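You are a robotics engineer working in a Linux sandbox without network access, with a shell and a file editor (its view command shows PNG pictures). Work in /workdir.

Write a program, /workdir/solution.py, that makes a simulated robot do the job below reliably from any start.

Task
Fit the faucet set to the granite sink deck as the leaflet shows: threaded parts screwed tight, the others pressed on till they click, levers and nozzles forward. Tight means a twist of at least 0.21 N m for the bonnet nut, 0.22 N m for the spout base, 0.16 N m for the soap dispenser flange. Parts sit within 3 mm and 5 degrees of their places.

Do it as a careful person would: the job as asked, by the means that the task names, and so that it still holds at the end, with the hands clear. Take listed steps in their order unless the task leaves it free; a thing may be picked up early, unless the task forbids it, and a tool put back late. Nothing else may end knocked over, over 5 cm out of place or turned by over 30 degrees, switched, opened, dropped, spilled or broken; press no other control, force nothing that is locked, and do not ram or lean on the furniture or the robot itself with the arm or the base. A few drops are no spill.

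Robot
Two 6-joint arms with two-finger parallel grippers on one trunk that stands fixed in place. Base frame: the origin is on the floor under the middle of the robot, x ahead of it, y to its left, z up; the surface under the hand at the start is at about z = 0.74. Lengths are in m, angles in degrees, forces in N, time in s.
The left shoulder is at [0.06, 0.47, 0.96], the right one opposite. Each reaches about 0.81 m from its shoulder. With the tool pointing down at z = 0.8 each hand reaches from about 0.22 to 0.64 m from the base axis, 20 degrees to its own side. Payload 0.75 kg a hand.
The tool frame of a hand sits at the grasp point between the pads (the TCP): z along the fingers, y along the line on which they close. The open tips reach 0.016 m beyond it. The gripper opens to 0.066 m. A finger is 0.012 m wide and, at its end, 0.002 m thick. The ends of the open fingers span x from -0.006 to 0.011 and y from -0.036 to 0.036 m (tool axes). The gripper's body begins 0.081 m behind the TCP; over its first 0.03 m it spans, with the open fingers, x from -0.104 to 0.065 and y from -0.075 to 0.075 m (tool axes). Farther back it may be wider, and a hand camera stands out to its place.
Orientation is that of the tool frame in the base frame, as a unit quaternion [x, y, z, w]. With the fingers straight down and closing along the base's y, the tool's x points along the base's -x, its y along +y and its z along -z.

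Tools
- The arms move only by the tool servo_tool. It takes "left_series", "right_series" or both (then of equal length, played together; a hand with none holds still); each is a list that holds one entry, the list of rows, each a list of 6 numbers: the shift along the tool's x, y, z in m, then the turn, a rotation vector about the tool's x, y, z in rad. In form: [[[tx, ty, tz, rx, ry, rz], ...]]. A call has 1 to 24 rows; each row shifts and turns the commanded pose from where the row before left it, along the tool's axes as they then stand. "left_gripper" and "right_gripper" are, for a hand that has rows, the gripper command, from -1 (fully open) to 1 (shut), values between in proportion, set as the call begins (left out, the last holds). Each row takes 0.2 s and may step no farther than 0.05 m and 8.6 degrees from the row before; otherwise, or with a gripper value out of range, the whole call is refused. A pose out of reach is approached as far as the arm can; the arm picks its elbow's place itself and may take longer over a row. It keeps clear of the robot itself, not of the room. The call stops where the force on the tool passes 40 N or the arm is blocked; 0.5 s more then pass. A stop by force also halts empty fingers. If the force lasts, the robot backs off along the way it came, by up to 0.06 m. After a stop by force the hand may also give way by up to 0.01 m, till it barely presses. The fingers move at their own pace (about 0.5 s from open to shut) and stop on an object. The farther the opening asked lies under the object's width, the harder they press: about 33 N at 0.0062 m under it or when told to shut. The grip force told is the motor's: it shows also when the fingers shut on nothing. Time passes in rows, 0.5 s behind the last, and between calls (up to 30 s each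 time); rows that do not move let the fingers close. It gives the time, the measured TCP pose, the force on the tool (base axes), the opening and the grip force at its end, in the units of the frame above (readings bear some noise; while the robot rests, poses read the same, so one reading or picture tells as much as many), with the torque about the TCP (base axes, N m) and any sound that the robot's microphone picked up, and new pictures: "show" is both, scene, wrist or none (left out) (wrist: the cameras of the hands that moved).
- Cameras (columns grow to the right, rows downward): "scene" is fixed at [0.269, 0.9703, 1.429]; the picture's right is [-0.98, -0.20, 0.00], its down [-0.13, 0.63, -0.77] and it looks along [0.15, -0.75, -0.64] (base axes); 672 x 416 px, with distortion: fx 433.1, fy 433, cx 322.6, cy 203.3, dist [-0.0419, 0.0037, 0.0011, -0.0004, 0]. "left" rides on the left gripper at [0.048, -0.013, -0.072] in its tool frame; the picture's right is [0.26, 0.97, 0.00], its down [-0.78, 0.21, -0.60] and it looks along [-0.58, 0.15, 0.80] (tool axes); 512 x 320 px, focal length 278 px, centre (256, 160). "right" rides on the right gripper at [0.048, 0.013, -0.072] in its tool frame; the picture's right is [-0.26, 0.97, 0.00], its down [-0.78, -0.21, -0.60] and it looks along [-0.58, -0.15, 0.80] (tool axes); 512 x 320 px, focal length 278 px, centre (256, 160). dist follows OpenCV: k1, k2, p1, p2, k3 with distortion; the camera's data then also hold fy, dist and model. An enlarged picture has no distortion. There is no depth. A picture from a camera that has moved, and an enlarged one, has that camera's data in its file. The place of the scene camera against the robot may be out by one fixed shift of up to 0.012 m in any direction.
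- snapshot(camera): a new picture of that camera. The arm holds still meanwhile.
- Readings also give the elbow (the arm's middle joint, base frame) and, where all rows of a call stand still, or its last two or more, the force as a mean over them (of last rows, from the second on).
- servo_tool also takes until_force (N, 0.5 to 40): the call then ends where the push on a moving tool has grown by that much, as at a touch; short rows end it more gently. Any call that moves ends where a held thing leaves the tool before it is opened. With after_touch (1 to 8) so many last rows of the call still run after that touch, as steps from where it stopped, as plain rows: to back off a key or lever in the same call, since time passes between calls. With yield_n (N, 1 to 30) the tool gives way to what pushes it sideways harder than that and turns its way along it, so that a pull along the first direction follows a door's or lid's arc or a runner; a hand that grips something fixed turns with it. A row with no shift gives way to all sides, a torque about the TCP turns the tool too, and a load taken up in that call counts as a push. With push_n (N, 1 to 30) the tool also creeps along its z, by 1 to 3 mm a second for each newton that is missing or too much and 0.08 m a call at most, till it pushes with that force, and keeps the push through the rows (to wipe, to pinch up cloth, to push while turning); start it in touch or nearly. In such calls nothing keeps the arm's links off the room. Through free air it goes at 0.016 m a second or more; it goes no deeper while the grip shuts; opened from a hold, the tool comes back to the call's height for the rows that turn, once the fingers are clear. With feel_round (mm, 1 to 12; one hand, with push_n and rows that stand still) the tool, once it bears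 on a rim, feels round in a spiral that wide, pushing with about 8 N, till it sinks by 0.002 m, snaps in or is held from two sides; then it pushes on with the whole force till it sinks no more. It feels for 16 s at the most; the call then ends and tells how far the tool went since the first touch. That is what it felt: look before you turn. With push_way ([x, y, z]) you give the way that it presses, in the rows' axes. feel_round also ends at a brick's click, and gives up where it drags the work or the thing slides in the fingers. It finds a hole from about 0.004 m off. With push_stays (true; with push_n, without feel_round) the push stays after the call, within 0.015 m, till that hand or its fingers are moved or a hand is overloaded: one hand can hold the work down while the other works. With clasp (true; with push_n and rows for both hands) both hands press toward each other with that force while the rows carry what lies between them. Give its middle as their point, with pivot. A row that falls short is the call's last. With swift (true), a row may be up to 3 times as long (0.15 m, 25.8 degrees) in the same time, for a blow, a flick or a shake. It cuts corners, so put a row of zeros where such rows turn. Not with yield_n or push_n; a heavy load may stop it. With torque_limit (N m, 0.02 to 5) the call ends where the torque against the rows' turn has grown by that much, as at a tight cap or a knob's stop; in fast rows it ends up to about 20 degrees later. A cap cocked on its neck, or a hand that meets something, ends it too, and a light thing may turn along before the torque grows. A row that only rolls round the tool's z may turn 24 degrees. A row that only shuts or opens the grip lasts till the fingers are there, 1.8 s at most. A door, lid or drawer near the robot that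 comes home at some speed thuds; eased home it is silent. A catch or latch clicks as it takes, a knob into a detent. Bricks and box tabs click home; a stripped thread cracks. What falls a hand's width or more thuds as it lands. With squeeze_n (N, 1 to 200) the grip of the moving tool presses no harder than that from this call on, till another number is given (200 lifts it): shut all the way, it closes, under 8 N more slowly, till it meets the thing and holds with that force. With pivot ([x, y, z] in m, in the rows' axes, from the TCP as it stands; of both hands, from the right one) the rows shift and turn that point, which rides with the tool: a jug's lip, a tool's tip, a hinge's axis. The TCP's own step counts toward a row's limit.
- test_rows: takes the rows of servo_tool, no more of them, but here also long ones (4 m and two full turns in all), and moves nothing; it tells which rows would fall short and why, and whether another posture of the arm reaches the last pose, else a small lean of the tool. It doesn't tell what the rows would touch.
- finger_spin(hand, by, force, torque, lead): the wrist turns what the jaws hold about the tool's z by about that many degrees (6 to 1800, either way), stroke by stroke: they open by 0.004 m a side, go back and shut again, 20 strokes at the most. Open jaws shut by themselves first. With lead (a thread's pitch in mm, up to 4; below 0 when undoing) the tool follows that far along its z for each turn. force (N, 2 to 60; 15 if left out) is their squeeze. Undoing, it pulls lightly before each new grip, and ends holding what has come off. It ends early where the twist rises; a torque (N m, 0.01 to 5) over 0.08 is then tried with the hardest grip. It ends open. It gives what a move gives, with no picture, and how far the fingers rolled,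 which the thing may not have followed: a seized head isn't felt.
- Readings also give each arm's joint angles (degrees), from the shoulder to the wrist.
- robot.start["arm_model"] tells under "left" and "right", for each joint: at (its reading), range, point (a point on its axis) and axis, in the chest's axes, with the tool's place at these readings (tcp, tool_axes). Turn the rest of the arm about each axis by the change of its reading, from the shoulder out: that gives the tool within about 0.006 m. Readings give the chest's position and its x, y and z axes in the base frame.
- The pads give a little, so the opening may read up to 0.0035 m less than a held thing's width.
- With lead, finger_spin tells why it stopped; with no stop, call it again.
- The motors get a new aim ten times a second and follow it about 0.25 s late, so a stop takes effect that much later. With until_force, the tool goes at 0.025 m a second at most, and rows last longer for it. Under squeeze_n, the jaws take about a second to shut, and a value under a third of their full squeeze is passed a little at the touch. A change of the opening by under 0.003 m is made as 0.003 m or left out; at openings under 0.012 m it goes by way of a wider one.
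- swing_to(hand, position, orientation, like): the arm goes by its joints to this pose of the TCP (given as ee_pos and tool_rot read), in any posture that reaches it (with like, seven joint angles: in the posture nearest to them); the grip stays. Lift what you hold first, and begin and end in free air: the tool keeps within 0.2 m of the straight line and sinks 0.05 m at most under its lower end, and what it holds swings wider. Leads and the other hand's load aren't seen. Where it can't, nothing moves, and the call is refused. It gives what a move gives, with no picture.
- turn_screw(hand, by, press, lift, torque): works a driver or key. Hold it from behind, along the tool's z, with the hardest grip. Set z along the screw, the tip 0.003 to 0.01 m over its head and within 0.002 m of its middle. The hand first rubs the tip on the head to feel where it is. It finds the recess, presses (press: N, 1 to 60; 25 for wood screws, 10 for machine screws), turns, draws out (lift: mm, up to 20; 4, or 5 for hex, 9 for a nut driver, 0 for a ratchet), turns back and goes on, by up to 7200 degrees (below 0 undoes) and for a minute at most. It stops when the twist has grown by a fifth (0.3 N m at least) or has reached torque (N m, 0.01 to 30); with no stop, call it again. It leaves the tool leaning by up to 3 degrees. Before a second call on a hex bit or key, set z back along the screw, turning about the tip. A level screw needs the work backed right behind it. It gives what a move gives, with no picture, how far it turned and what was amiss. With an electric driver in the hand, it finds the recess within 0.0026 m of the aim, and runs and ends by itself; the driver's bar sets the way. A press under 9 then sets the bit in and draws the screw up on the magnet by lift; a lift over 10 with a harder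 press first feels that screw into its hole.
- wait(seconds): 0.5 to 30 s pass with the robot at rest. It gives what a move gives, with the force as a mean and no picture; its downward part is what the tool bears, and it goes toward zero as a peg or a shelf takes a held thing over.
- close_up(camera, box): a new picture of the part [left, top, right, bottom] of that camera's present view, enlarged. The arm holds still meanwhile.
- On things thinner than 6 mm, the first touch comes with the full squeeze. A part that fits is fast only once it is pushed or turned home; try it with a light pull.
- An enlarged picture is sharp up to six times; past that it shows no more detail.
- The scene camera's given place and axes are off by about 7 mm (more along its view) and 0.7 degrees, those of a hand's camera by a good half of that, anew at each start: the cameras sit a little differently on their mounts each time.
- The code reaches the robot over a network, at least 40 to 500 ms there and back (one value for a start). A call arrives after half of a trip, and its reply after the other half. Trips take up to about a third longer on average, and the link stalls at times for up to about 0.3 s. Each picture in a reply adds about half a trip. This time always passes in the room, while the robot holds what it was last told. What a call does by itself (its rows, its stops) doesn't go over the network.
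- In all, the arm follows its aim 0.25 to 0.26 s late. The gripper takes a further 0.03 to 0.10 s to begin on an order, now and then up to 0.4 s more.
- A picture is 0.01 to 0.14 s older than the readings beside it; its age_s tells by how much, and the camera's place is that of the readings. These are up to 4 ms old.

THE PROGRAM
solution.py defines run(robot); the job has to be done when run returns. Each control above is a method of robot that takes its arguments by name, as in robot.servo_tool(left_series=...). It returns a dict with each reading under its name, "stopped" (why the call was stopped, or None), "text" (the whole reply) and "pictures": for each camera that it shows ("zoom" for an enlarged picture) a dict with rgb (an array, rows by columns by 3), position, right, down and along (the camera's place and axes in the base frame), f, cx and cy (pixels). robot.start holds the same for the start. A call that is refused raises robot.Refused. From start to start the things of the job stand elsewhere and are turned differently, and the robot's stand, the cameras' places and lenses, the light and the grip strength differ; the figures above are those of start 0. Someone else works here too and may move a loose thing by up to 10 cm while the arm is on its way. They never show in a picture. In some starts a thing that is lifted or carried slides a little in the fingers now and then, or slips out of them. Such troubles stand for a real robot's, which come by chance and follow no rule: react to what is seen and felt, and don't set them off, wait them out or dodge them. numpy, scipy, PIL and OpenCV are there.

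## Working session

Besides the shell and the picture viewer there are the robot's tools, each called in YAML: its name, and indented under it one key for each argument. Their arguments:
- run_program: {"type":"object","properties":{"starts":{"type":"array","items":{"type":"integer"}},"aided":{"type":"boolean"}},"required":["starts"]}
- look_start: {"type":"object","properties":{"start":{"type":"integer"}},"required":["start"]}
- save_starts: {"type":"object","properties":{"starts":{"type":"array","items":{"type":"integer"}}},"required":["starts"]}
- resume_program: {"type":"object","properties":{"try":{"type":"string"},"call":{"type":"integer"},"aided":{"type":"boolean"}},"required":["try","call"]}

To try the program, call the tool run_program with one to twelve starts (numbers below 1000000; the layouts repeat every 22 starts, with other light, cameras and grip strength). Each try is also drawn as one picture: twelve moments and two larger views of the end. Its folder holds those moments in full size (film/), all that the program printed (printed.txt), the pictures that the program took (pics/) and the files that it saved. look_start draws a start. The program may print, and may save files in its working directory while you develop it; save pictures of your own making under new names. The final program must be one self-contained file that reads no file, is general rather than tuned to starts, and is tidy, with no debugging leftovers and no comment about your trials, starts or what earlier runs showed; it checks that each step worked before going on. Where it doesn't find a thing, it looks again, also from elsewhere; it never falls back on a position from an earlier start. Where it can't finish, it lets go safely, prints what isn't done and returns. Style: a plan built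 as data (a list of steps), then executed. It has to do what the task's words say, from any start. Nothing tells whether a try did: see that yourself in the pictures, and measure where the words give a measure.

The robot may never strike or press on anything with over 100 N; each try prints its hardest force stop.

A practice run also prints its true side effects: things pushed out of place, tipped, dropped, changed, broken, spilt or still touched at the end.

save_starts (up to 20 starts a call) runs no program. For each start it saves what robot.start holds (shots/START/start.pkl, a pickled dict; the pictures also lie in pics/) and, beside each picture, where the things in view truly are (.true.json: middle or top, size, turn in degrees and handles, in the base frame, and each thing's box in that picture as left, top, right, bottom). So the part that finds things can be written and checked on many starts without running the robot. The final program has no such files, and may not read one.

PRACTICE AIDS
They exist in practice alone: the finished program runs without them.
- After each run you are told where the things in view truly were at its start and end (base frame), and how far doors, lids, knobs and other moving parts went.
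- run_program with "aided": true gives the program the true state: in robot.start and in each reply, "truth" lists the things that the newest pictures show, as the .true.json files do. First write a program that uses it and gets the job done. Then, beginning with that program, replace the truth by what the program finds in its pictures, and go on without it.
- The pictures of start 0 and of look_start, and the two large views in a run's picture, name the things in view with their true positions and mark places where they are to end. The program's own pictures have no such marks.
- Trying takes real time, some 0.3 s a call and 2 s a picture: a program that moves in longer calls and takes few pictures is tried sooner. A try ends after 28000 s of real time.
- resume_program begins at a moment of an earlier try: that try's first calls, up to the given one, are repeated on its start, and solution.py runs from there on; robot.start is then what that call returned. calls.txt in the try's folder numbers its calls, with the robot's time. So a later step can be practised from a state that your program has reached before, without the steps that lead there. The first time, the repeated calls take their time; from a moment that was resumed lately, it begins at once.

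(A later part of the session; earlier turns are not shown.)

```bash
cd /workdir; ls; wc -l src/*.py dev/*.py
```

```text
dev
pics
runs
shots
solution.py
src
start0
tmp
   102 src/00_head.py
   240 src/10_arm.py
   202 src/15_shapes.py
   187 src/20_view.py
   135 src/30_fit.py
   131 src/40_scene.py
   101 src/45_find.py
   159 src/50_grasp.py
   180 src/60_route.py
   225 src/70_work.py
   204 src/72_survey.py
    46 src/75_plan.py
   259 src/80_fitter.py
   103 src/85_deck.py
   108 src/90_job.py
    74 dev/ba.py
    48 dev/base.py
     3 dev/build.py
    16 dev/draw.py
     4 dev/ed.py
    73 dev/full.py
    89 dev/harness.py
    23 dev/joints.py
    31 dev/k2.py
    20 dev/kin.py
    26 dev/lib.py
    25 dev/rz.py
    78 dev/sim.py
    16 dev/track.py
    38 dev/tune.py
    19 dev/world1.py
  2965 total
```

```bash
cd /workdir; cat src/00_head.py src/10_arm.py
```

```text
"""Fits the faucet set to the granite sink deck.

The robot first calibrates both arms and hand cameras from overlapping pictures of the table, and finds
the deck and the parts by matching shape models to those pictures. It then works through PLAN. Each part
is looked at again, grasped with a tool tilt that can reach its station, measured in the fingers, pressed
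or screwed home, and checked. Lengths are in m and angles in rad, unless a name says otherwise.
"""
import copy
import itertools
import math
import operator
from dataclasses import dataclass

import cv2
import numpy as np
from scipy import ndimage
from scipy.optimize import linear_sum_assignment
from scipy.spatial import ConvexHull, cKDTree
from scipy.spatial.transform import Rotation

MM = 0.001
DEG = math.pi / 180
UP = np.array([0.0, 0.0, 1.0])
TABLE = 0.74


class Failed(Exception):
    """A step did not work."""


class Lost(Failed):
    """A thing is not where it was last seen."""


# ---------------------------------------------------------------- poses (4 x 4 matrices)

def turn(axis, angle):
    """Pose that turns about x (0), y (1) or z (2); the angle may be an array."""
    angle = np.asarray(angle, float)
    pose = np.broadcast_to(np.eye(4), angle.shape + (4, 4)).copy()
    i, j = (axis + 1) % 3, (axis + 2) % 3
    pose[..., i, i] = pose[..., j, j] = np.cos(angle)
    pose[..., j, i] = np.sin(angle)
    pose[..., i, j] = -np.sin(angle)
    return pose


def shift(x=0.0, y=0.0, z=0.0):
    offset = np.stack(np.broadcast_arrays(x, y, z), -1)
    pose = np.broadcast_to(np.eye(4), offset.shape[:-1] + (4, 4)).copy()
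    pose[..., :3, 3] = offset
    return pose


def from_step(step):
    """Pose from six numbers: a shift and a rotation vector."""
    step = np.asarray(step)
    pose = shift(step[..., 0], step[..., 1], step[..., 2])
    pose[..., :3, :3] = Rotation.from_rotvec(step[..., 3:]).as_matrix()
    return pose


def to_step(pose):
    return np.r_[pose[:3, 3], Rotation.from_matrix(pose[:3, :3]).as_rotvec()]


def inverse(pose):
    return np.linalg.inv(pose)


def about(frame, motion):
    """A motion that is given in a frame, as seen from outside."""
    return frame @ motion @ inverse(frame)


def apply(pose, points):
    return points @ np.swapaxes(pose[..., :3, :3], -1, -2) + pose[..., None, :3, 3]


def unit(vectors):
    return vectors / np.maximum(np.linalg.norm(vectors, axis=-1, keepdims=True), 1e-12)


def thinned(points, spacing):
    return points[np.unique(np.floor(points / spacing), axis=0, return_index=True)[1]]


def wrap(angle, period=2 * math.pi):
    return (angle + period / 2) % period - period / 2


def heading(pose):
    return math.atan2(pose[1, 0], pose[0, 0])


def angle_between(a, b):
    return math.acos(np.clip(unit(a) @ unit(b), -1, 1))


def hand_down(yaw, tilt):
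    """Tool orientation: fingers down, then leaning by tilt so that they point along the bearing yaw."""
    return turn(2, yaw) @ turn(1, math.pi - np.asarray(tilt))
# ---------------------------------------------------------------- arms

GRIP_OPEN = 0.066
STILL = [0.0] * 6
# How far a joint stays behind its command: by friction, by friction for each N m of load, and by sagging under it.
FRICTION = np.array([0.13, 0.43, 0.33, 0.1, 0.17, 0.17]) * DEG
FRICTION_BY_LOAD = np.array([0, 0.085, 0, 0, 0, 0]) * DEG
SAG = np.array([0, 0.18, 0.09, 0.5, 0.5, 0]) * DEG
REVERSAL = np.array([0.3, 0.08, 0.3, 0.3, 0.3, 0.3]) * DEG
STIFFNESS = np.array([155, 250, 330, 50, 100, 20])


class Arm:
    """One arm. Joint vectors are true angles: the readings plus the calibrated offsets and sag."""

    def __init__(self, robot, name):
        self.robot, self.name = robot, name
        self.side = 1 if name == "left" else -1
        model = robot.start["arm_model"][name]
        self.used = [i for i, (low, high) in enumerate(model["range"]) if high > low]
        self.signs = np.array([-self.side, 1, 1, -self.side, 1, -self.side])
        self.limits = np.radians(model["range"])[self.used] + np.outer([5, 1.5, 5, 5, 5, 5], [1, -1]) * DEG
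        shoulder, elbow, wrist = np.array(model["point"])[self.used][[1, 2, 4]]
        self.shoulder = shoulder + robot.start["chest position"]
        self.upper = np.linalg.norm(elbow - shoulder)
        self.fore = np.linalg.norm(wrist - elbow)
        self.hand = np.linalg.norm(model["tcp"] - wrist)
        self.crank = angle_between(elbow - shoulder, UP) - model["at"][self.used[1]] * DEG
        self.errors, self.clicks = np.zeros(len(ERROR_SPREAD)), 0
        self.note(robot.start)
        self.goal, self.way, self.trim, self.push = self.q, np.zeros(6), np.zeros(3), 0.0
        self.aim, self.aim_known, self.cut_short = self.aim_for(self.goal), False, False
        self.grip = -1.0
        self.sample = View(self, robot.start["pictures"][name])

    # -- kinematics

    def chain(self, q):
        """Frames of the six joints and of the tool; q may be an array of joint vectors."""
        q = np.moveaxis(np.asarray(q), -1, 0)
        base = shift(*self.shoulder) @ turn(2, q[0])
        upper = base @ turn(1, q[1])
        elbow = upper @ shift(self.upper * math.sin(self.crank), 0, self.upper * math.cos(self.crank)) @ turn(1, q[2])
        fore = elbow @ shift(z=self.fore) @ turn(2, q[3])
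        wrist = fore @ turn(1, q[4])
        roll = wrist @ turn(2, q[5])
        return base, upper, elbow, fore, wrist, roll, roll @ shift(z=self.hand)

    def solve(self, tool, near=None):
        """Joint angles for tool poses (NaN where out of reach), with the wrist posture closest to near."""
        wrist = tool[..., :3, 3] - self.hand * tool[..., :3, 2] - self.shoulder
        cosine = ((wrist ** 2).sum(-1) - self.upper ** 2 - self.fore ** 2) / (2 * self.upper * self.fore)
        bend = np.arccos(np.where(np.abs(cosine) <= 1, cosine, np.nan))
        bearing = np.arctan2(wrist[..., 1], wrist[..., 0])
        lean = (np.arctan2(np.hypot(wrist[..., 0], wrist[..., 1]), wrist[..., 2])
                - np.arctan2(self.fore * np.sin(bend), self.upper + self.fore * np.cos(bend)))
        rest = turn(1, -lean - bend) @ turn(2, -bearing) @ tool
        q = np.stack([bearing, lean - self.crank, bend + self.crank, np.arctan2(rest[..., 1, 2], rest[..., 0, 2]),
                      np.arccos(np.clip(rest[..., 2, 2], -1, 1)), np.arctan2(rest[..., 2, 1], -rest[..., 2, 0])], -1)
        flipped = wrap(q * [1, 1, 1, 1, -1, 1] + [0, 0, 0, math.pi, 0, math.pi])
        if near is None:
            flip = np.abs(q[..., 3]) > 115 * DEG
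        else:
            flip = np.abs(wrap(flipped - near)[..., 3]) < np.abs(wrap(q - near)[..., 3])
        return np.where(flip[..., None], flipped, q)

    def reaches(self, q):
        """Within the joint limits, and with the elbow neither stretched nor folded."""
        inside = ((q > self.limits[:, 0]) & (q < self.limits[:, 1])).all(-1)
        return inside & (q[..., 2] > self.crank + 16 * DEG) & (q[..., 2] < 155 * DEG)

    def comfortable(self, q):
        """Within reach, and away from the straight wrist."""
        return self.reaches(q) & (np.abs(q[..., 4]) > 14 * DEG)

    def axes(self, q):
        frames = self.chain(q)
        return (np.array([frame[:3, 3] for frame in frames[:6]]),
                np.array([frame[:3, k] for frame, k in zip(frames, (2, 1, 1, 2, 1, 2))]), frames[-1])

    def levers(self, q):
        """How far the tool sinks for a unit turn of each joint."""
        pivots, axes, tool = self.axes(q)
        return -np.cross(axes, tool[:3, 3] - pivots)[:, 2]

    def loads(self, q):
        """Rough torque of the arm's own weight on each joint (N m)."""
        pivots, axes, tool = self.axes(q)
        weights = [(1, (pivots[1] + pivots[2]) / 2, 8.0), (2, (pivots[2] + pivots[4]) / 2, 8.0),
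                   (5, pivots[4] + 0.09 * tool[:3, 2] - 0.01 * tool[:3, 0], 9.0)]
        return np.array([sum(axes[j] @ np.cross(middle - pivots[j], -weight * UP)
                             for link, middle, weight in weights if link >= j) for j in range(6)])

    def reading_error(self, read):
        loads = self.loads(read)
        return self.errors[:6] + self.errors[6:12] * loads + self.errors[12:18] * np.tanh(loads / 0.05)

    @property
    def q(self):
        return self.read + self.reading_error(self.read)

    @property
    def pose(self):
        return self.chain(self.q)[-1]

    @property
    def target(self):
        """The pose at which the tool is meant to be."""
        return self.chain(self.goal)[-1]

    @property
    def give(self):
        """How far the tool yields upward for each newton."""
        return (self.levers(self.goal) ** 2 / STIFFNESS).sum()

    # -- motion

    def note(self, reply):
        """Takes over the readings of a reply."""
        self.reply = reply
        tool = shift(*reply[self.name + "_ee_pos"])
        tool[:3, :3] = Rotation.from_quat(reply[self.name + "_tool_rot"]).as_matrix()
        coarse = np.radians(reply[self.name + "_joint angles"])[self.used] * self.signs
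        pivots, axes, rough = self.axes(coarse)
        moves = np.cross(axes, rough[:3, 3] - pivots).T
        self.read = coarse + moves.T @ np.linalg.solve(moves @ moves.T + 0.01 * np.eye(3), tool[:3, 3] - rough[:3, 3])
        self.force = np.array(reply.get(self.name + "_mean force", reply[self.name + "_wrist_force"]))
        self.torque = np.array(reply[self.name + "_torque"])
        self.gap = reply[self.name + "_finger_gap"]
        sounds = reply.get("heard") or ""
        self.clicks += sounds.count("snap") + sounds.count("click") - sounds.count("pop")
        return reply

    def aim_for(self, q):
        """The pose to command so that the soft joints, moving their present way, get to q."""
        loads = self.loads(q)
        lead = (FRICTION + FRICTION_BY_LOAD * np.abs(loads)) * self.way - SAG * loads
        lead += self.levers(q) * self.push / STIFFNESS
        return shift(*self.trim) @ self.chain(q - self.reading_error(q - self.errors[:6]) + lead)[-1]

    def call(self, rows, **options):
        """One servo call. If it is cut short, the robot's command goes on from the measured pose."""
        reply = self.note(self.robot.servo_tool(**{self.name + "_series": [rows], self.name + "_gripper": self.grip}, **options))
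        self.cut_short = bool(reply["stopped"]) or "out of reach" in reply["text"]
        if self.cut_short:
            self.goal, self.aim, self.aim_known, self.push = self.q, self.chain(self.read)[-1], False, 0.0
        return reply

    def play(self, path, rest=2, show="none", **options):
        """Moves through joint vectors that lie close together, one row for each."""
        rows = []
        for q in path:
            self.way = np.clip(self.way + (q - self.goal) / REVERSAL, -1, 1)
            if self.push:
                self.way[1:3] = np.sign(self.push)
            self.goal, aim = q, self.aim_for(q)
            step = to_step(inverse(self.aim) @ aim)
            count = int(max(np.linalg.norm(step[:3]) / 0.048, np.linalg.norm(step[3:]) / (8.4 * DEG))) + 1
            poses = [from_step(step * k / count) for k in range(count + 1)]
            rows += [to_step(inverse(a) @ b).tolist() for a, b in zip(poses, poses[1:])]
            self.aim = aim
        rows += [STILL] * rest
        for first in range(-(-len(rows) % 24), len(rows), 24):
            self.call(rows[max(first, 0):first + 24], show=show if first + 24 == len(rows) else "none", **options)
            if self.cut_short:
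                break
        return self.reply

    def journey(self, path, **options):
        """Like play, but swings through the stretches with a straight wrist, which rows can't always pass."""
        straight = np.abs(np.array(path)[:, 4]) < 10 * DEG
        if not straight.any() or straight[-1]:
            return self.play(path, **options)
        first = straight.argmax()
        after = first + straight[first:].argmin()
        self.play(path[:first])
        if not self.cut_short:
            self.swing(path[after])
            self.journey(path[after:], **options)
        return self.reply

    def legs(self, vias):
        """Joint vectors from the present goal through the vias, about a row apart."""
        path = [self.goal]
        for q in vias:
            tools = self.chain(np.linspace(path[-1], q, 9))[-1]
            steps = np.array([to_step(step) for step in inverse(tools[:-1]) @ tools[1:]])
            rows = max(np.linalg.norm(steps[:, :3], axis=1).max() / 0.04, np.linalg.norm(steps[:, 3:], axis=1).max() / (7.5 * DEG))
            path += list(np.linspace(path[-1], q, int(8 * rows) + 2)[1:])
        return path[1:]

    def through(self, tools):
        """Joint vectors for a series of tool poses."""
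        path = [self.goal]
        for tool in tools:
            path.append(self.solve(tool, path[-1]))
        if np.isnan(path).any():
            raise Failed("out of reach")
        return path[1:]

    def glide(self, tool, step=0.012, **options):
        """Moves the tool in a straight line."""
        start = self.target
        change = to_step(inverse(start) @ tool)
        count = int(max(np.linalg.norm(change[:3]), np.linalg.norm(change[3:]) * 0.15) / step) + 1
        return self.play(self.through([start @ from_step(change * (k + 1) / count) for k in range(count)]), **options)

    def learn_trim(self, gain=(0.7, 0.7, 0.7)):
        """Corrects the following commands by what the arm now falls short of its goal."""
        self.trim = self.trim + np.multiply(gain, (self.target - self.pose)[:3, 3])

    def approach(self, tool, way, **options):
        """Comes up to a pose along a way, with stops at which the aim is corrected."""
        for distance in (0.016, 0.006):
            self.glide(shift(*-distance * way) @ tool, step=0.008)
            self.learn_trim()
        return self.glide(tool, step=0.004, **options)

    def swing(self, q):
        """Goes to q by the joints, which also makes the commanded pose known again."""
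        self.trim, self.push = np.zeros(3), 0.0
        aim = self.aim_for(q)
        like = np.zeros(7)
        like[self.used] = np.degrees(q * self.signs)
        self.note(self.robot.swing_to(hand=self.name, position=aim[:3, 3].tolist(), like=like.tolist(),
                                      orientation=Rotation.from_matrix(aim[:3, :3]).as_quat().tolist()))
        self.goal, self.aim, self.aim_known = q, aim, True

    def set_gap(self, gap):
        self.grip = float(np.clip(1 - 2 * gap / GRIP_OPEN, -1, 1))

    def fingers(self, gap, **options):
        self.set_gap(gap)
        return self.call([STILL] * 2, **options)

    def view(self):
        """The picture that came with the last move, or a new one."""
        if self.name not in self.reply["pictures"]:
            self.call([STILL], show="wrist")
        return View(self, self.reply["pictures"][self.name])
```

```bash
cd /workdir; cat src/15_shapes.py src/20_view.py
```

```text
# ---------------------------------------------------------------- shape models

def lathe(*profile, sides=48, pose=np.eye(4)):
    """Rings of a body of revolution (a prism, with few sides) and the finish between each two of them.

    The profile lists (radius, height) in mm, outward from the bottom and then up. A word among
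    them names the finish from there on.
    """
    corners, finishes, finish = [], [], None
    for item in profile:
        if isinstance(item, str):
            finish = item
        else:
            corners.append(item)
            finishes.append(finish)
    radius, height = np.array(corners, float).T[..., None] * MM
    angles = (np.arange(sides) + 0.5) * 2 * math.pi / sides
    radius = radius / (math.cos(math.pi / sides) if sides < 8 else 1)
    return apply(pose, np.stack([radius * np.cos(angles), radius * np.sin(angles), height + 0 * angles], -1)), finishes[1:]


def block(finish, x, y, z):
    """A box between the given limits (mm)."""
    stretch = np.diag([(x[1] - x[0]) / 2, (y[1] - y[0]) / 2, 1, 1])
    return lathe(finish, (0, z[0]), (1, z[0]), (1, z[1]), (0, z[1]), sides=4,
                 pose=shift(np.mean(x) * MM, np.mean(y) * MM) @ stretch)


def tube(finish, radius, path):
    """A round tube along a path of (x, z) in mm."""
    path = np.array(path, float)
    along = np.gradient(path, axis=0)
    frames = shift(path[:, 0] * MM, 0, path[:, 1] * MM) @ turn(1, np.arctan2(along[:, 0], along[:, 1]))
    rings = apply(frames, lathe(finish, (radius, 0))[0][0])
    ends = np.broadcast_to(frames[[0, -1], None, :3, 3], rings[:2].shape)
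    return np.concatenate([ends[:1], rings, ends[1:]]), [finish] * (len(path) + 1)


def sideways(height, rise=0.0):
    """Pose for a branch that leaves the axis forward at a height (mm), rising by so many degrees."""
    return shift(z=height * MM) @ turn(1, (90 - rise) * DEG)


class Shape:
    """Edges, surface and volume of a thing made of several solids."""

    def __init__(self, *solids):
        corners = np.vstack([rings.reshape(-1, 3) for rings, _ in solids])
        self.low, self.high = corners.min(0), corners.max(0)
        self.middle, self.radius = (self.low + self.high) / 2, np.linalg.norm(self.high - self.low) / 2
        self.cell = max(0.8 * MM, self.radius / 110)
        self.spacing = 1.6 * self.cell
        edges, faces = [], []
        for rings, finishes in solids:
            after, finishes = np.roll(rings, -1, 1), np.array(finishes)
            normals = unit(np.cross(after[1:] - rings[:-1], rings[1:] - after[:-1]))
            painted = finishes[1:] != finishes[:-1]
            for k in range(len(finishes)):
                edges.append(self.sample_edges(rings[k], rings[k + 1], normals[k], np.roll(normals[k], 1, 0), False))
                faces.append(self.sample_faces(rings[k:k + 2], after[k:k + 2], normals[k], finishes[k]))
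                if k:
                    edges.append(self.sample_edges(rings[k], after[k], normals[k - 1], normals[k], painted[k - 1]))
        self.points, self.tangents, self.sides, self.sharp = map(np.concatenate, zip(*edges))
        surface, normals, finishes = map(np.concatenate, zip(*faces))
        cells = self.cells(surface)
        self.solid = np.zeros(cells.max(0) + 2, bool)
        self.solid[tuple(cells.T)] = True
        self.solid = ndimage.binary_fill_holes(self.solid)
        kept = np.unique(cells // 2, axis=0, return_index=True)[1]
        self.surface, self.normals, self.finishes = surface[kept], normals[kept], finishes[kept]
        self.sparse = thinned(self.surface, 6 * MM)

    def sample_edges(self, starts, ends, one_side, other_side, painted):
        """Points along mesh edges, their directions, the normals on both sides, and which are always drawn."""
        steps = np.linalg.norm(ends - starts, axis=1) / self.spacing
        joined = np.allclose(starts[1:], ends[:-1])
        counts = np.diff(np.rint(np.cumsum(steps)), prepend=0) if joined else np.ceil(steps - 0.3)
        edge = np.repeat(np.arange(len(starts)), counts.astype(int))
        share = (np.arange(len(edge)) - np.searchsorted(edge, edge) + 0.5) / counts[edge]
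        sharp = painted | ((one_side * other_side).sum(1) < math.cos(22 * DEG))
        return (starts[edge] + share[:, None] * (ends - starts)[edge], unit(ends - starts)[edge],
                np.stack([one_side, other_side], 1)[edge], sharp[edge])

    def sample_faces(self, firsts, seconds, normals, finish):
        def shares(lengths):
            return np.linspace(0, 1, int(np.linalg.norm(lengths, axis=-1).max() / self.cell * 1.2) + 2)[:, None, None, None]

        rims = firsts + shares(seconds - firsts) * (seconds - firsts)
        points = rims[:, 0] + shares(rims[:, 1] - rims[:, 0]) * (rims[:, 1] - rims[:, 0])
        return points.reshape(-1, 3), np.broadcast_to(normals, points.shape).reshape(-1, 3), np.full(points.size // 3, finish)

    def cells(self, points):
        return np.floor((points - self.low) / self.cell + 1.5).astype(int)

    def hides(self, points, eye):
        """Which of the points lie behind or in this shape, as seen from the eye (all in its own frame)."""
        ways = eye - points + 1e-9
        limits = np.sort((np.array([self.low, self.high])[:, None] - points) / ways, 0)
        enter, leave = np.maximum(limits[0].max(1), 0), np.minimum(limits[1].min(1), 1)
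        hidden = enter < leave
        shares = np.linspace(enter[hidden], leave[hidden], 40)[..., None]
        cells = self.cells(points[hidden] + shares * ways[hidden])
        hidden[hidden] = self.solid[cells[..., 0], cells[..., 1], cells[..., 2]].any(0)
        return hidden

    def outline(self, eye):
        """Indices of the edge points that are seen as edges from the eye."""
        facing = (self.sides @ unit(eye - self.points)[..., None])[..., 0] > 0
        drawn = np.flatnonzero(np.where(self.sharp, facing.any(1), facing[:, 0] != facing[:, 1]))
        return drawn[~self.hides(self.points[drawn] + 1.6 * self.cell * unit(self.sides[drawn].sum(1)), eye)]


class Group:
    """Several (shape, pose) that are matched to pictures as one."""

    def __init__(self, members):
        self.members = members
        self.points = np.vstack([apply(pose, shape.points) for shape, pose in members])
        self.tangents = np.vstack([shape.tangents @ pose[:3, :3].T for shape, pose in members])
        self.firsts = np.cumsum([0] + [len(shape.points) for shape, _ in members])
        self.middle = (self.points.min(0) + self.points.max(0)) / 2

    def outline(self, eye):
        eyes = [apply(inverse(pose), eye[None])[0] for _, pose in self.members]
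        drawn = np.concatenate([first + shape.outline(local) for first, (shape, _), local in zip(self.firsts, self.members, eyes)])
        for first, last, (shape, pose), local in zip(self.firsts, self.firsts[1:], self.members, eyes):
            points = self.points[drawn] + 3 * shape.cell * unit(eye - self.points[drawn])
            drawn = drawn[((drawn >= first) & (drawn < last)) | ~shape.hides(apply(inverse(pose), points), local)]
        return drawn


DECK_HEIGHT = 68 * MM
DECK_FOOT = 160 * MM
# Where the fittings stand along the deck, and where the tray and the stand hold their parts (mm).
STATIONS = {"air gap body": -200, "hot valve": -120, "spout stud": -40, "cold valve": 40, "sprayer hole": 120, "soap stud": 200}
SLOTS = {"gasket": ("tray", 84.5, 0, 45), "button": ("tray", 23.5, 28, 29.5), "cartridge": ("tray", 32.5, 28, 28.3), "spout": ("stand", 85, 0, 7)}


def cartridge(colour):
    return Shape(lathe(colour, (0, 0), (6.8, 0), (8, 2), (8, 21), "brass", (11.5, 21), (11.5, 24), (6.3, 24), colour,
                       (6.3, 34.3), (5.2, 36), (4, 36), "brass", (4, 54.6), (2.9, 56), (0, 56)))


def lever(colour):
    return Shape(lathe("chrome", (0, 18), (4.5, 18), (4.5, 0), (15, 0), (15, 4.6), (14, 7.9), colour, (13.9, 12.3), "chrome",
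                       (13.5, 30.2), (12, 32), (4.5, 32), (4.5, 23), (0, 23)),
                 lathe("chrome", (0, 10), (6, 10), (6, 16), (4.6, 22), "white", (6.4, 58), (2.2, 65), (0, 65), pose=sideways(21)))


def button(colour):
    return Shape(lathe(colour, (0, 0), (3, 0), (4, 1.5), (4, 8), (11, 8), (11, 16.2), (9.8, 17.6), (0, 19)))


def stud(radius, height, ring=None):
    foot = [ring, (0, 0), (15.8, 0), (15.8, 1), (radius, 1), "brass"] if ring else ["brass", (0, 0), (radius, 0)]
    return Shape(lathe(*foot, (radius, height - 1.6), (radius - 0.9, height), (radius - 3, height), (radius - 3, 2), (0, 2)))


def build_shapes():
    """All shapes stand on z = 0 with levers and nozzles along +x; the deck has its top at z = 0."""
    bend = [(55 - 55 * math.cos(angle), 136 + 55 * math.sin(angle)) for angle in np.linspace(0, math.pi, 19)]
    grooves = [item for z in (13, 18, 23) for item in ((20.5, z), "groove", (20.5, z + 2), "chrome")]
    return {
        "deck": Shape(block("stone", (-45, 45), (-240, 240), (-30, 0)), block("stone", (-55, 55), (-178, -142), (-68, -30)),
                      block("stone", (-55, 55), (142, 178), (-68, -30))),
        "air gap body": Shape(lathe("white", (0, 0), (15, 0), (15, 32), (13.8, 34), (11.8, 34), (11.8, 20), (5.1, 20),
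                                    (5.1, 32), (3.4, 32), (3.4, 20), (0, 20))),
        "hot valve": stud(12, 22, "red"), "cold valve": stud(12, 22, "blue"), "spout stud": stud(13, 25), "soap stud": stud(10, 15),
        "sprayer hole": Shape(lathe("stone", (17, 0), (15, 0), (15, -30), (17, -30))),
        "tray": Shape(block("wood", (-124, 124), (-48, 48), (0, 38))),
        "rails": Shape(*[block("wood", (x - 31, x + 31), (y - 2, y + 2), (38, 45)) for x in (-84.5, 84.5) for y in (-13, 13)]),
        "stand": Shape(block("wood", (-124, 124), (-43.5, 43.5), (0, 38))),
        "leaflet": Shape(block("white", (0, 300), (-225, 225), (-6, 0))),
        "gasket": Shape(lathe("black", (20, 0), (26, 0), (26, 3), (14, 3), (14, 0), (20, 0))),
        "red cartridge": cartridge("red"), "blue cartridge": cartridge("blue"),
        "hot lever": lever("red"), "cold lever": lever("blue"), "red button": button("red"), "blue button": button("blue"),
        "spout base": Shape(lathe("chrome", (13.5, 12), (13.5, 0), (26, 0), (26, 3.6), (20, 9), (18, 11.5), (18, 33.7), (15.1, 40),
                                  (11.6, 40), (10, 37.5), (10, 26), (13.5, 26), (13.5, 12))),
        "nut": Shape(lathe("brass", (12, 0), (16, 0), (16, 14.5), (14.5, 16), (9, 16), sides=6),
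                     lathe("brass", (12, 16), (7, 16), (7, 12), (13, 12), (13, 0), (14, 0))),
        "escutcheon": Shape(lathe("chrome", (20, 15), (20, 0), (25.8, 0), (25.8, 2.6), (23.1, 6), (22.5, 29), (18, 35.8), (7, 36),
                                  (7, 32.4), (20, 28), (20, 15))),
        "cap": Shape(lathe("white", (0, 12), (15.7, 12), (15.7, 0), (17.7, 0), (17.7, 14.8), (16.7, 16), (0, 16))),
        "cover": Shape(lathe("chrome", (0, 50), (18.5, 50), (18.5, 0), (20.5, 0), *grooves, (20.5, 51), (19.8, 53.4), (18.2, 55.2),
                             (16, 56.4), (9, 57.7), (0, 58))),
        "flange": Shape(lathe("chrome", (10.5, 8), (10.5, 0), (21, 0), (21, 2.8), (16.3, 7.4), (15, 21.8), (12.9, 24), (7.7, 24),
                              (6.7, 22), (6.7, 16), (10.5, 16), (10.5, 8))),
        "holder": Shape(lathe("black", (10.5, 20), (10.5, 0), (12, 0), (14, 2.5), (14, 14), (21.7, 14), (21.7, 17), (17, 21), (15.4, 40),
                              (11.7, 40), (10.7, 38), (10.5, 20))),
        "pump": Shape(lathe("white", (0, 0), (2.6, 0), (2.6, 16), (6, 22), (6, 52), (11, 52), (11, 61), (3.5, 61), (3.5, 77),
                            (2.6, 78), (0, 78))),
        "pump head": Shape(lathe("chrome", (0, 12), (4, 12), (4, 0), (11.5, 0), (11.5, 20), (9.8, 21.7), (0, 22.5)),
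                           tube("chrome", 3.4, [(9, 17), (40, 18.6), (43.5, 18.8), (46, 17.8), (53.5, 13.5)])),
        "sprayer": Shape(lathe("black", (0, 0), (8, 0), (10, 3), (10, 30), "chrome", (13, 30), (12.2, 50), (13.3, 76), (13.4, 109),
                               (11, 110), (0, 111)),
                         lathe("chrome", (0, 0), (9, 0), (15.1, 29.5), (13.2, 29.5), "black", (13.2, 30.5), (0, 30.5),
                               pose=sideways(97, -7)),
                         block("black", (-18, -10), (-5.5, 5.5), (61, 106))),
        "spout": Shape(lathe("brass", (0, 0), (7.5, 0), (9, 2.5), (9, 30.5), "chrome", (13.4, 30.5), (13.4, 39.5), (10, 44.5), (0, 44.5)),
                       tube("chrome", 10, [(0, 42), (0, 127), *bend, (110, 127), (110, 123)]),
                       lathe("chrome", (0, 108.2), (11.4, 108.2), (11.4, 125.5), (0, 125.5), pose=shift(x=110 * MM))),
    }
# ---------------------------------------------------------------- pictures and self-calibration

# Unknown errors of one arm and their likely size: joint offsets, sag under load, play, camera shift and turn.
ERROR_SPREAD = np.r_[np.array([3, 3, 3, 4, 4, 4]) * DEG, np.array([1e-3, 0.1, 0.1, 0.2, 0.2, 1e-3]) * DEG,
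                     np.array([1e-3, 0.1, 1e-3, 0.1, 0.1, 0.1]) * DEG, [3 * MM] * 3, [0.5 * DEG] * 3]

# One finger as convex pieces in the tool frame, from levels of (z, least x, greatest x, thickness) in mm.
FINGER_LEVELS = [(16.5, -2, 8, 2), (0, -9, 12, 8), (-35, -23, 20, 19), (-47, -28, 27, 24), (-58, -27, 21, 26)]
FINGER = [np.array([(x, y, z) for z, low, high, thickness in pair for x in (low, high) for y in (0, thickness)]) * MM
          for pair in zip(FINGER_LEVELS, FINGER_LEVELS[1:])]


class View:
    """A picture from a hand camera, with the camera's true place."""

    def __init__(self, arm, picture):
        self.arm, self.read, self.gap = arm, arm.read.copy(), arm.gap
        self.rgb = np.ascontiguousarray(picture["rgb"])
        self.focal = picture["f"]
        self.centre = np.array([picture["cx"], picture["cy"]]) - 0.5
        self.size = np.array(self.rgb.shape[1::-1])
        given = shift(*picture["position"])
        given[:3, :3] = Rotation.from_matrix(np.array([picture[k] for k in ("right", "down", "along")]).T).as_matrix()
        self.mount = inverse(arm.chain(self.read)[-1]) @ given
        self.locate()
        self.clear = self.free_of_fingers()

    def locate(self):
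        """Places the camera by the arm's present calibration."""
        self.q = self.read + self.arm.reading_error(self.read)
        self.tool = self.arm.chain(self.q)[-1]
        self.pose = self.tool @ self.mount @ from_step(self.arm.errors[18:])
        self.eye = self.pose[:3, 3]

    def project(self, points):
        """Pixels and depths of points."""
        local = (points - self.eye) @ self.pose[:3, :3]
        depth = np.maximum(local[..., 2], 1e-3)
        return local[..., :2] / depth[..., None] * self.focal + self.centre, depth

    def rays(self, pixels):
        flat = (pixels - self.centre) / self.focal
        return np.concatenate([flat, np.ones_like(flat[..., :1])], -1) @ self.pose[:3, :3].T

    def within(self, frame):
        """This view with its camera placed in another frame."""
        moved = copy.copy(self)
        moved.pose = inverse(frame) @ self.pose
        moved.eye = moved.pose[:3, 3]
        return moved

    def with_gap(self, gap):
        """This view with the fingers at another opening."""
        changed = copy.copy(self)
        changed.gap = gap
        changed.locate()
        changed.clear = changed.free_of_fingers()
        return changed

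    def enlarged(self, points):
        """A close-up of the points, taken from the same place."""
        pixels = np.clip(self.project(points)[0], 0, self.size)
        half = np.maximum(np.ptp(pixels, axis=0) / self.size * 0.55 + 0.03, 1 / 12).max() * self.size
        if half[0] > 0.36 * self.size[0]:
            return self
        middle = np.clip((pixels.min(0) + pixels.max(0)) / 2, half, self.size - half)
        box = np.rint(np.r_[middle - half, middle + half]).astype(int).tolist()
        return View(self.arm, self.arm.robot.close_up(camera=self.arm.name, box=box)["pictures"]["zoom"])

    def free_of_fingers(self):
        mask = np.ones(self.rgb.shape[:2], np.uint8)
        for side, piece in itertools.product((1, -1), FINGER):
            corners = (piece + [0, self.gap / 2, 0]) * [1, side, 1]
            pixels = np.clip(self.project(apply(self.tool, corners))[0], -2e4, 2e4)
            cv2.fillConvexPoly(mask, cv2.convexHull(pixels.astype(np.int32)), 0)
        return cv2.erode(mask, np.ones((1, int(self.focal / 25)), np.uint8), borderValue=1) & cv2.erode(
            mask, np.ones((int(self.focal / 25), 1), np.uint8), borderValue=1)

    def shows(self, points, others=()):
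        """Which points are in the picture, with no finger and none of the other (shape, pose) in front."""
        pixels = np.rint(self.project(points)[0])
        seen = ((pixels >= 3) & (pixels < self.size - 3)).all(-1)
        seen[seen] = self.clear[tuple(pixels[seen].astype(int).T[::-1])]
        for shape, pose in others:
            if seen.any():
                local = inverse(pose)
                seen[seen] = ~shape.hides(apply(local, points[seen] + 2.5 * MM * unit(self.eye - points[seen])),
                                          apply(local, self.eye[None])[0])
        return seen

    def sensitivity(self):
        """Shift and turn of the camera for a unit of each error of its arm (6 x errors)."""
        pivots, axes, _ = self.arm.axes(self.q)
        joints = np.vstack([np.cross(axes, self.eye - pivots).T, axes.T])
        loads = self.arm.loads(self.read)
        return np.hstack([joints, joints * loads, joints * np.tanh(loads / 0.05), np.kron(np.eye(2), self.pose[:3, :3])])


class Calibration:
    """Finds the errors of both arms by bundle adjustment of the features that their pictures share."""

    def __init__(self, arms):
        self.arms, self.views, self.features, self.links = arms, [], [], []
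        self.sift = cv2.SIFT_create(900, contrastThreshold=0.02, enable_precise_upscale=True)
        self.points = np.zeros((0, 3))

    def add(self, view):
        spots, marks = self.sift.detectAndCompute(cv2.cvtColor(view.rgb, cv2.COLOR_RGB2GRAY), view.clear)
        flat = (np.reshape([spot.pt for spot in spots], (-1, 2)) - view.centre) / view.focal
        marks = np.sqrt(marks / marks.sum(1, keepdims=True)) if spots else None
        for index, (other, (other_flat, other_marks)) in enumerate(zip(self.views, self.features)):
            if min(len(flat), len(other_flat)) < 20 or view.pose[:3, 2] @ other.pose[:3, 2] < 0.6 or np.linalg.norm(view.eye - other.eye) > 0.4:
                continue
            likeness = marks @ other_marks.T
            best = likeness.argmax(1)
            first, second = np.sqrt(np.maximum(2 + 2 * np.partition(-likeness, 1, axis=1)[:, :2], 0)).T
            mine = np.flatnonzero((first < 0.78 * second) & (likeness.argmax(0)[best] == np.arange(len(best))))
            if len(mine) < 14:
                continue
            _, agree = cv2.findEssentialMat(flat[mine], other_flat[best[mine]], np.eye(3), cv2.RANSAC, 0.999, 0.8 / view.focal)
            if agree is not None and agree.sum() >= 12:
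                self.links += [((len(self.views), a), (index, best[a])) for a in mine[agree[:, 0] > 0]]
        self.views.append(view)
        self.features.append((flat, marks))

    def tracks(self):
        """Lists of (view, feature) that show one point."""
        groups = {}
        for a, b in self.links:
            first, second = groups.setdefault(a, [a]), groups.setdefault(b, [b])
            if first is not second:
                first += second
                groups.update((member, first) for member in second)
        return [group for member, group in groups.items()
                if member == group[0] and len({view for view, _ in group}) == len(group) >= 3]

    def adjust(self, rounds=40):
        """Returns whether the errors are known well enough now."""
        tracks = self.tracks()
        if not tracks:
            return False
        seen_in = np.array([view for track in tracks for view, _ in track])
        point_of = np.repeat(np.arange(len(tracks)), [len(track) for track in tracks])
        flat = np.array([self.features[view][0][feature] for track in tracks for view, feature in track])
        focal, count, points = self.views[0].focal, len(ERROR_SPREAD), None
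        stiffness = np.tile(ERROR_SPREAD, 2) ** -2.0

        def per_point(values):
            return np.add.reduceat(values, np.flatnonzero(np.diff(point_of, prepend=-1)))

        for step in range(rounds):
            poses = np.array([view.pose for view in self.views])[seen_in]
            eyes, axes = poses[:, :3, 3], poses[:, :3, :3]
            if points is None:
                rays = (axes @ np.c_[flat, np.ones(len(flat))][..., None])[..., 0]
                reach = np.clip((TABLE + 0.04 - eyes[:, 2]) / np.minimum(rays[:, 2], -0.2), 0.1, 0.6)
                points = per_point(eyes + rays * reach[:, None]) / np.bincount(point_of)[:, None]
            offsets = points[point_of] - eyes
            local = (offsets[:, None] @ axes)[:, 0]
            depth = np.maximum(local[:, 2:], 0.03)
            miss = (local[:, :2] / depth - flat) * focal
            distance = np.linalg.norm(miss, axis=1)
            weight = 1 / np.hypot(1, distance / max(0.6, 30 * 0.8 ** step))
            by_point = (np.swapaxes(axes[:, :, :2], 1, 2) - (local[:, :2] / depth)[..., None] * axes[:, None, :, 2])
            by_point *= (focal * weight / depth[:, 0])[:, None, None]
            by_camera = np.concatenate([-by_point, np.cross(by_point, offsets[:, None])], 2)
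            effects = np.zeros((len(self.views), 6, 2 * count))
            for effect, view in zip(effects, self.views):
                first = self.arms.index(view.arm) * count
                effect[:, first:first + count] = view.sensitivity()
            by_error = by_camera @ effects[seen_in]
            miss *= weight[:, None]
            across = np.swapaxes(by_point, 1, 2)
            softness = np.linalg.inv(per_point(across @ by_point) + np.eye(3) * (1 + 1e3 * 0.7 ** step))
            coupling, pull = per_point(across @ by_error), per_point(across @ miss[..., None])
            rows, carried = by_error.reshape(-1, 2 * count), (softness @ coupling).reshape(-1, 2 * count)
            errors = np.concatenate([arm.errors for arm in self.arms])
            information = rows.T @ rows - coupling.reshape(-1, 2 * count).T @ carried + np.diag(stiffness)
            change = -np.linalg.solve(information, rows.T @ miss.ravel() - carried.T @ pull.ravel() + stiffness * errors)
            points = points - (softness @ (pull + coupling @ change[:, None]))[..., 0]
            for arm, values in zip(self.arms, (errors + change).reshape(2, count)):
                arm.errors = values
            for view in self.views:
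                view.locate()
        self.points = points[per_point(1 * (distance < 1)) >= 3]
        doubt = np.sqrt(np.diag(np.linalg.inv(information))).reshape(2, count)
        return np.median(distance) < 0.6 and doubt[:, 18:21].max() < 0.75 * MM
```

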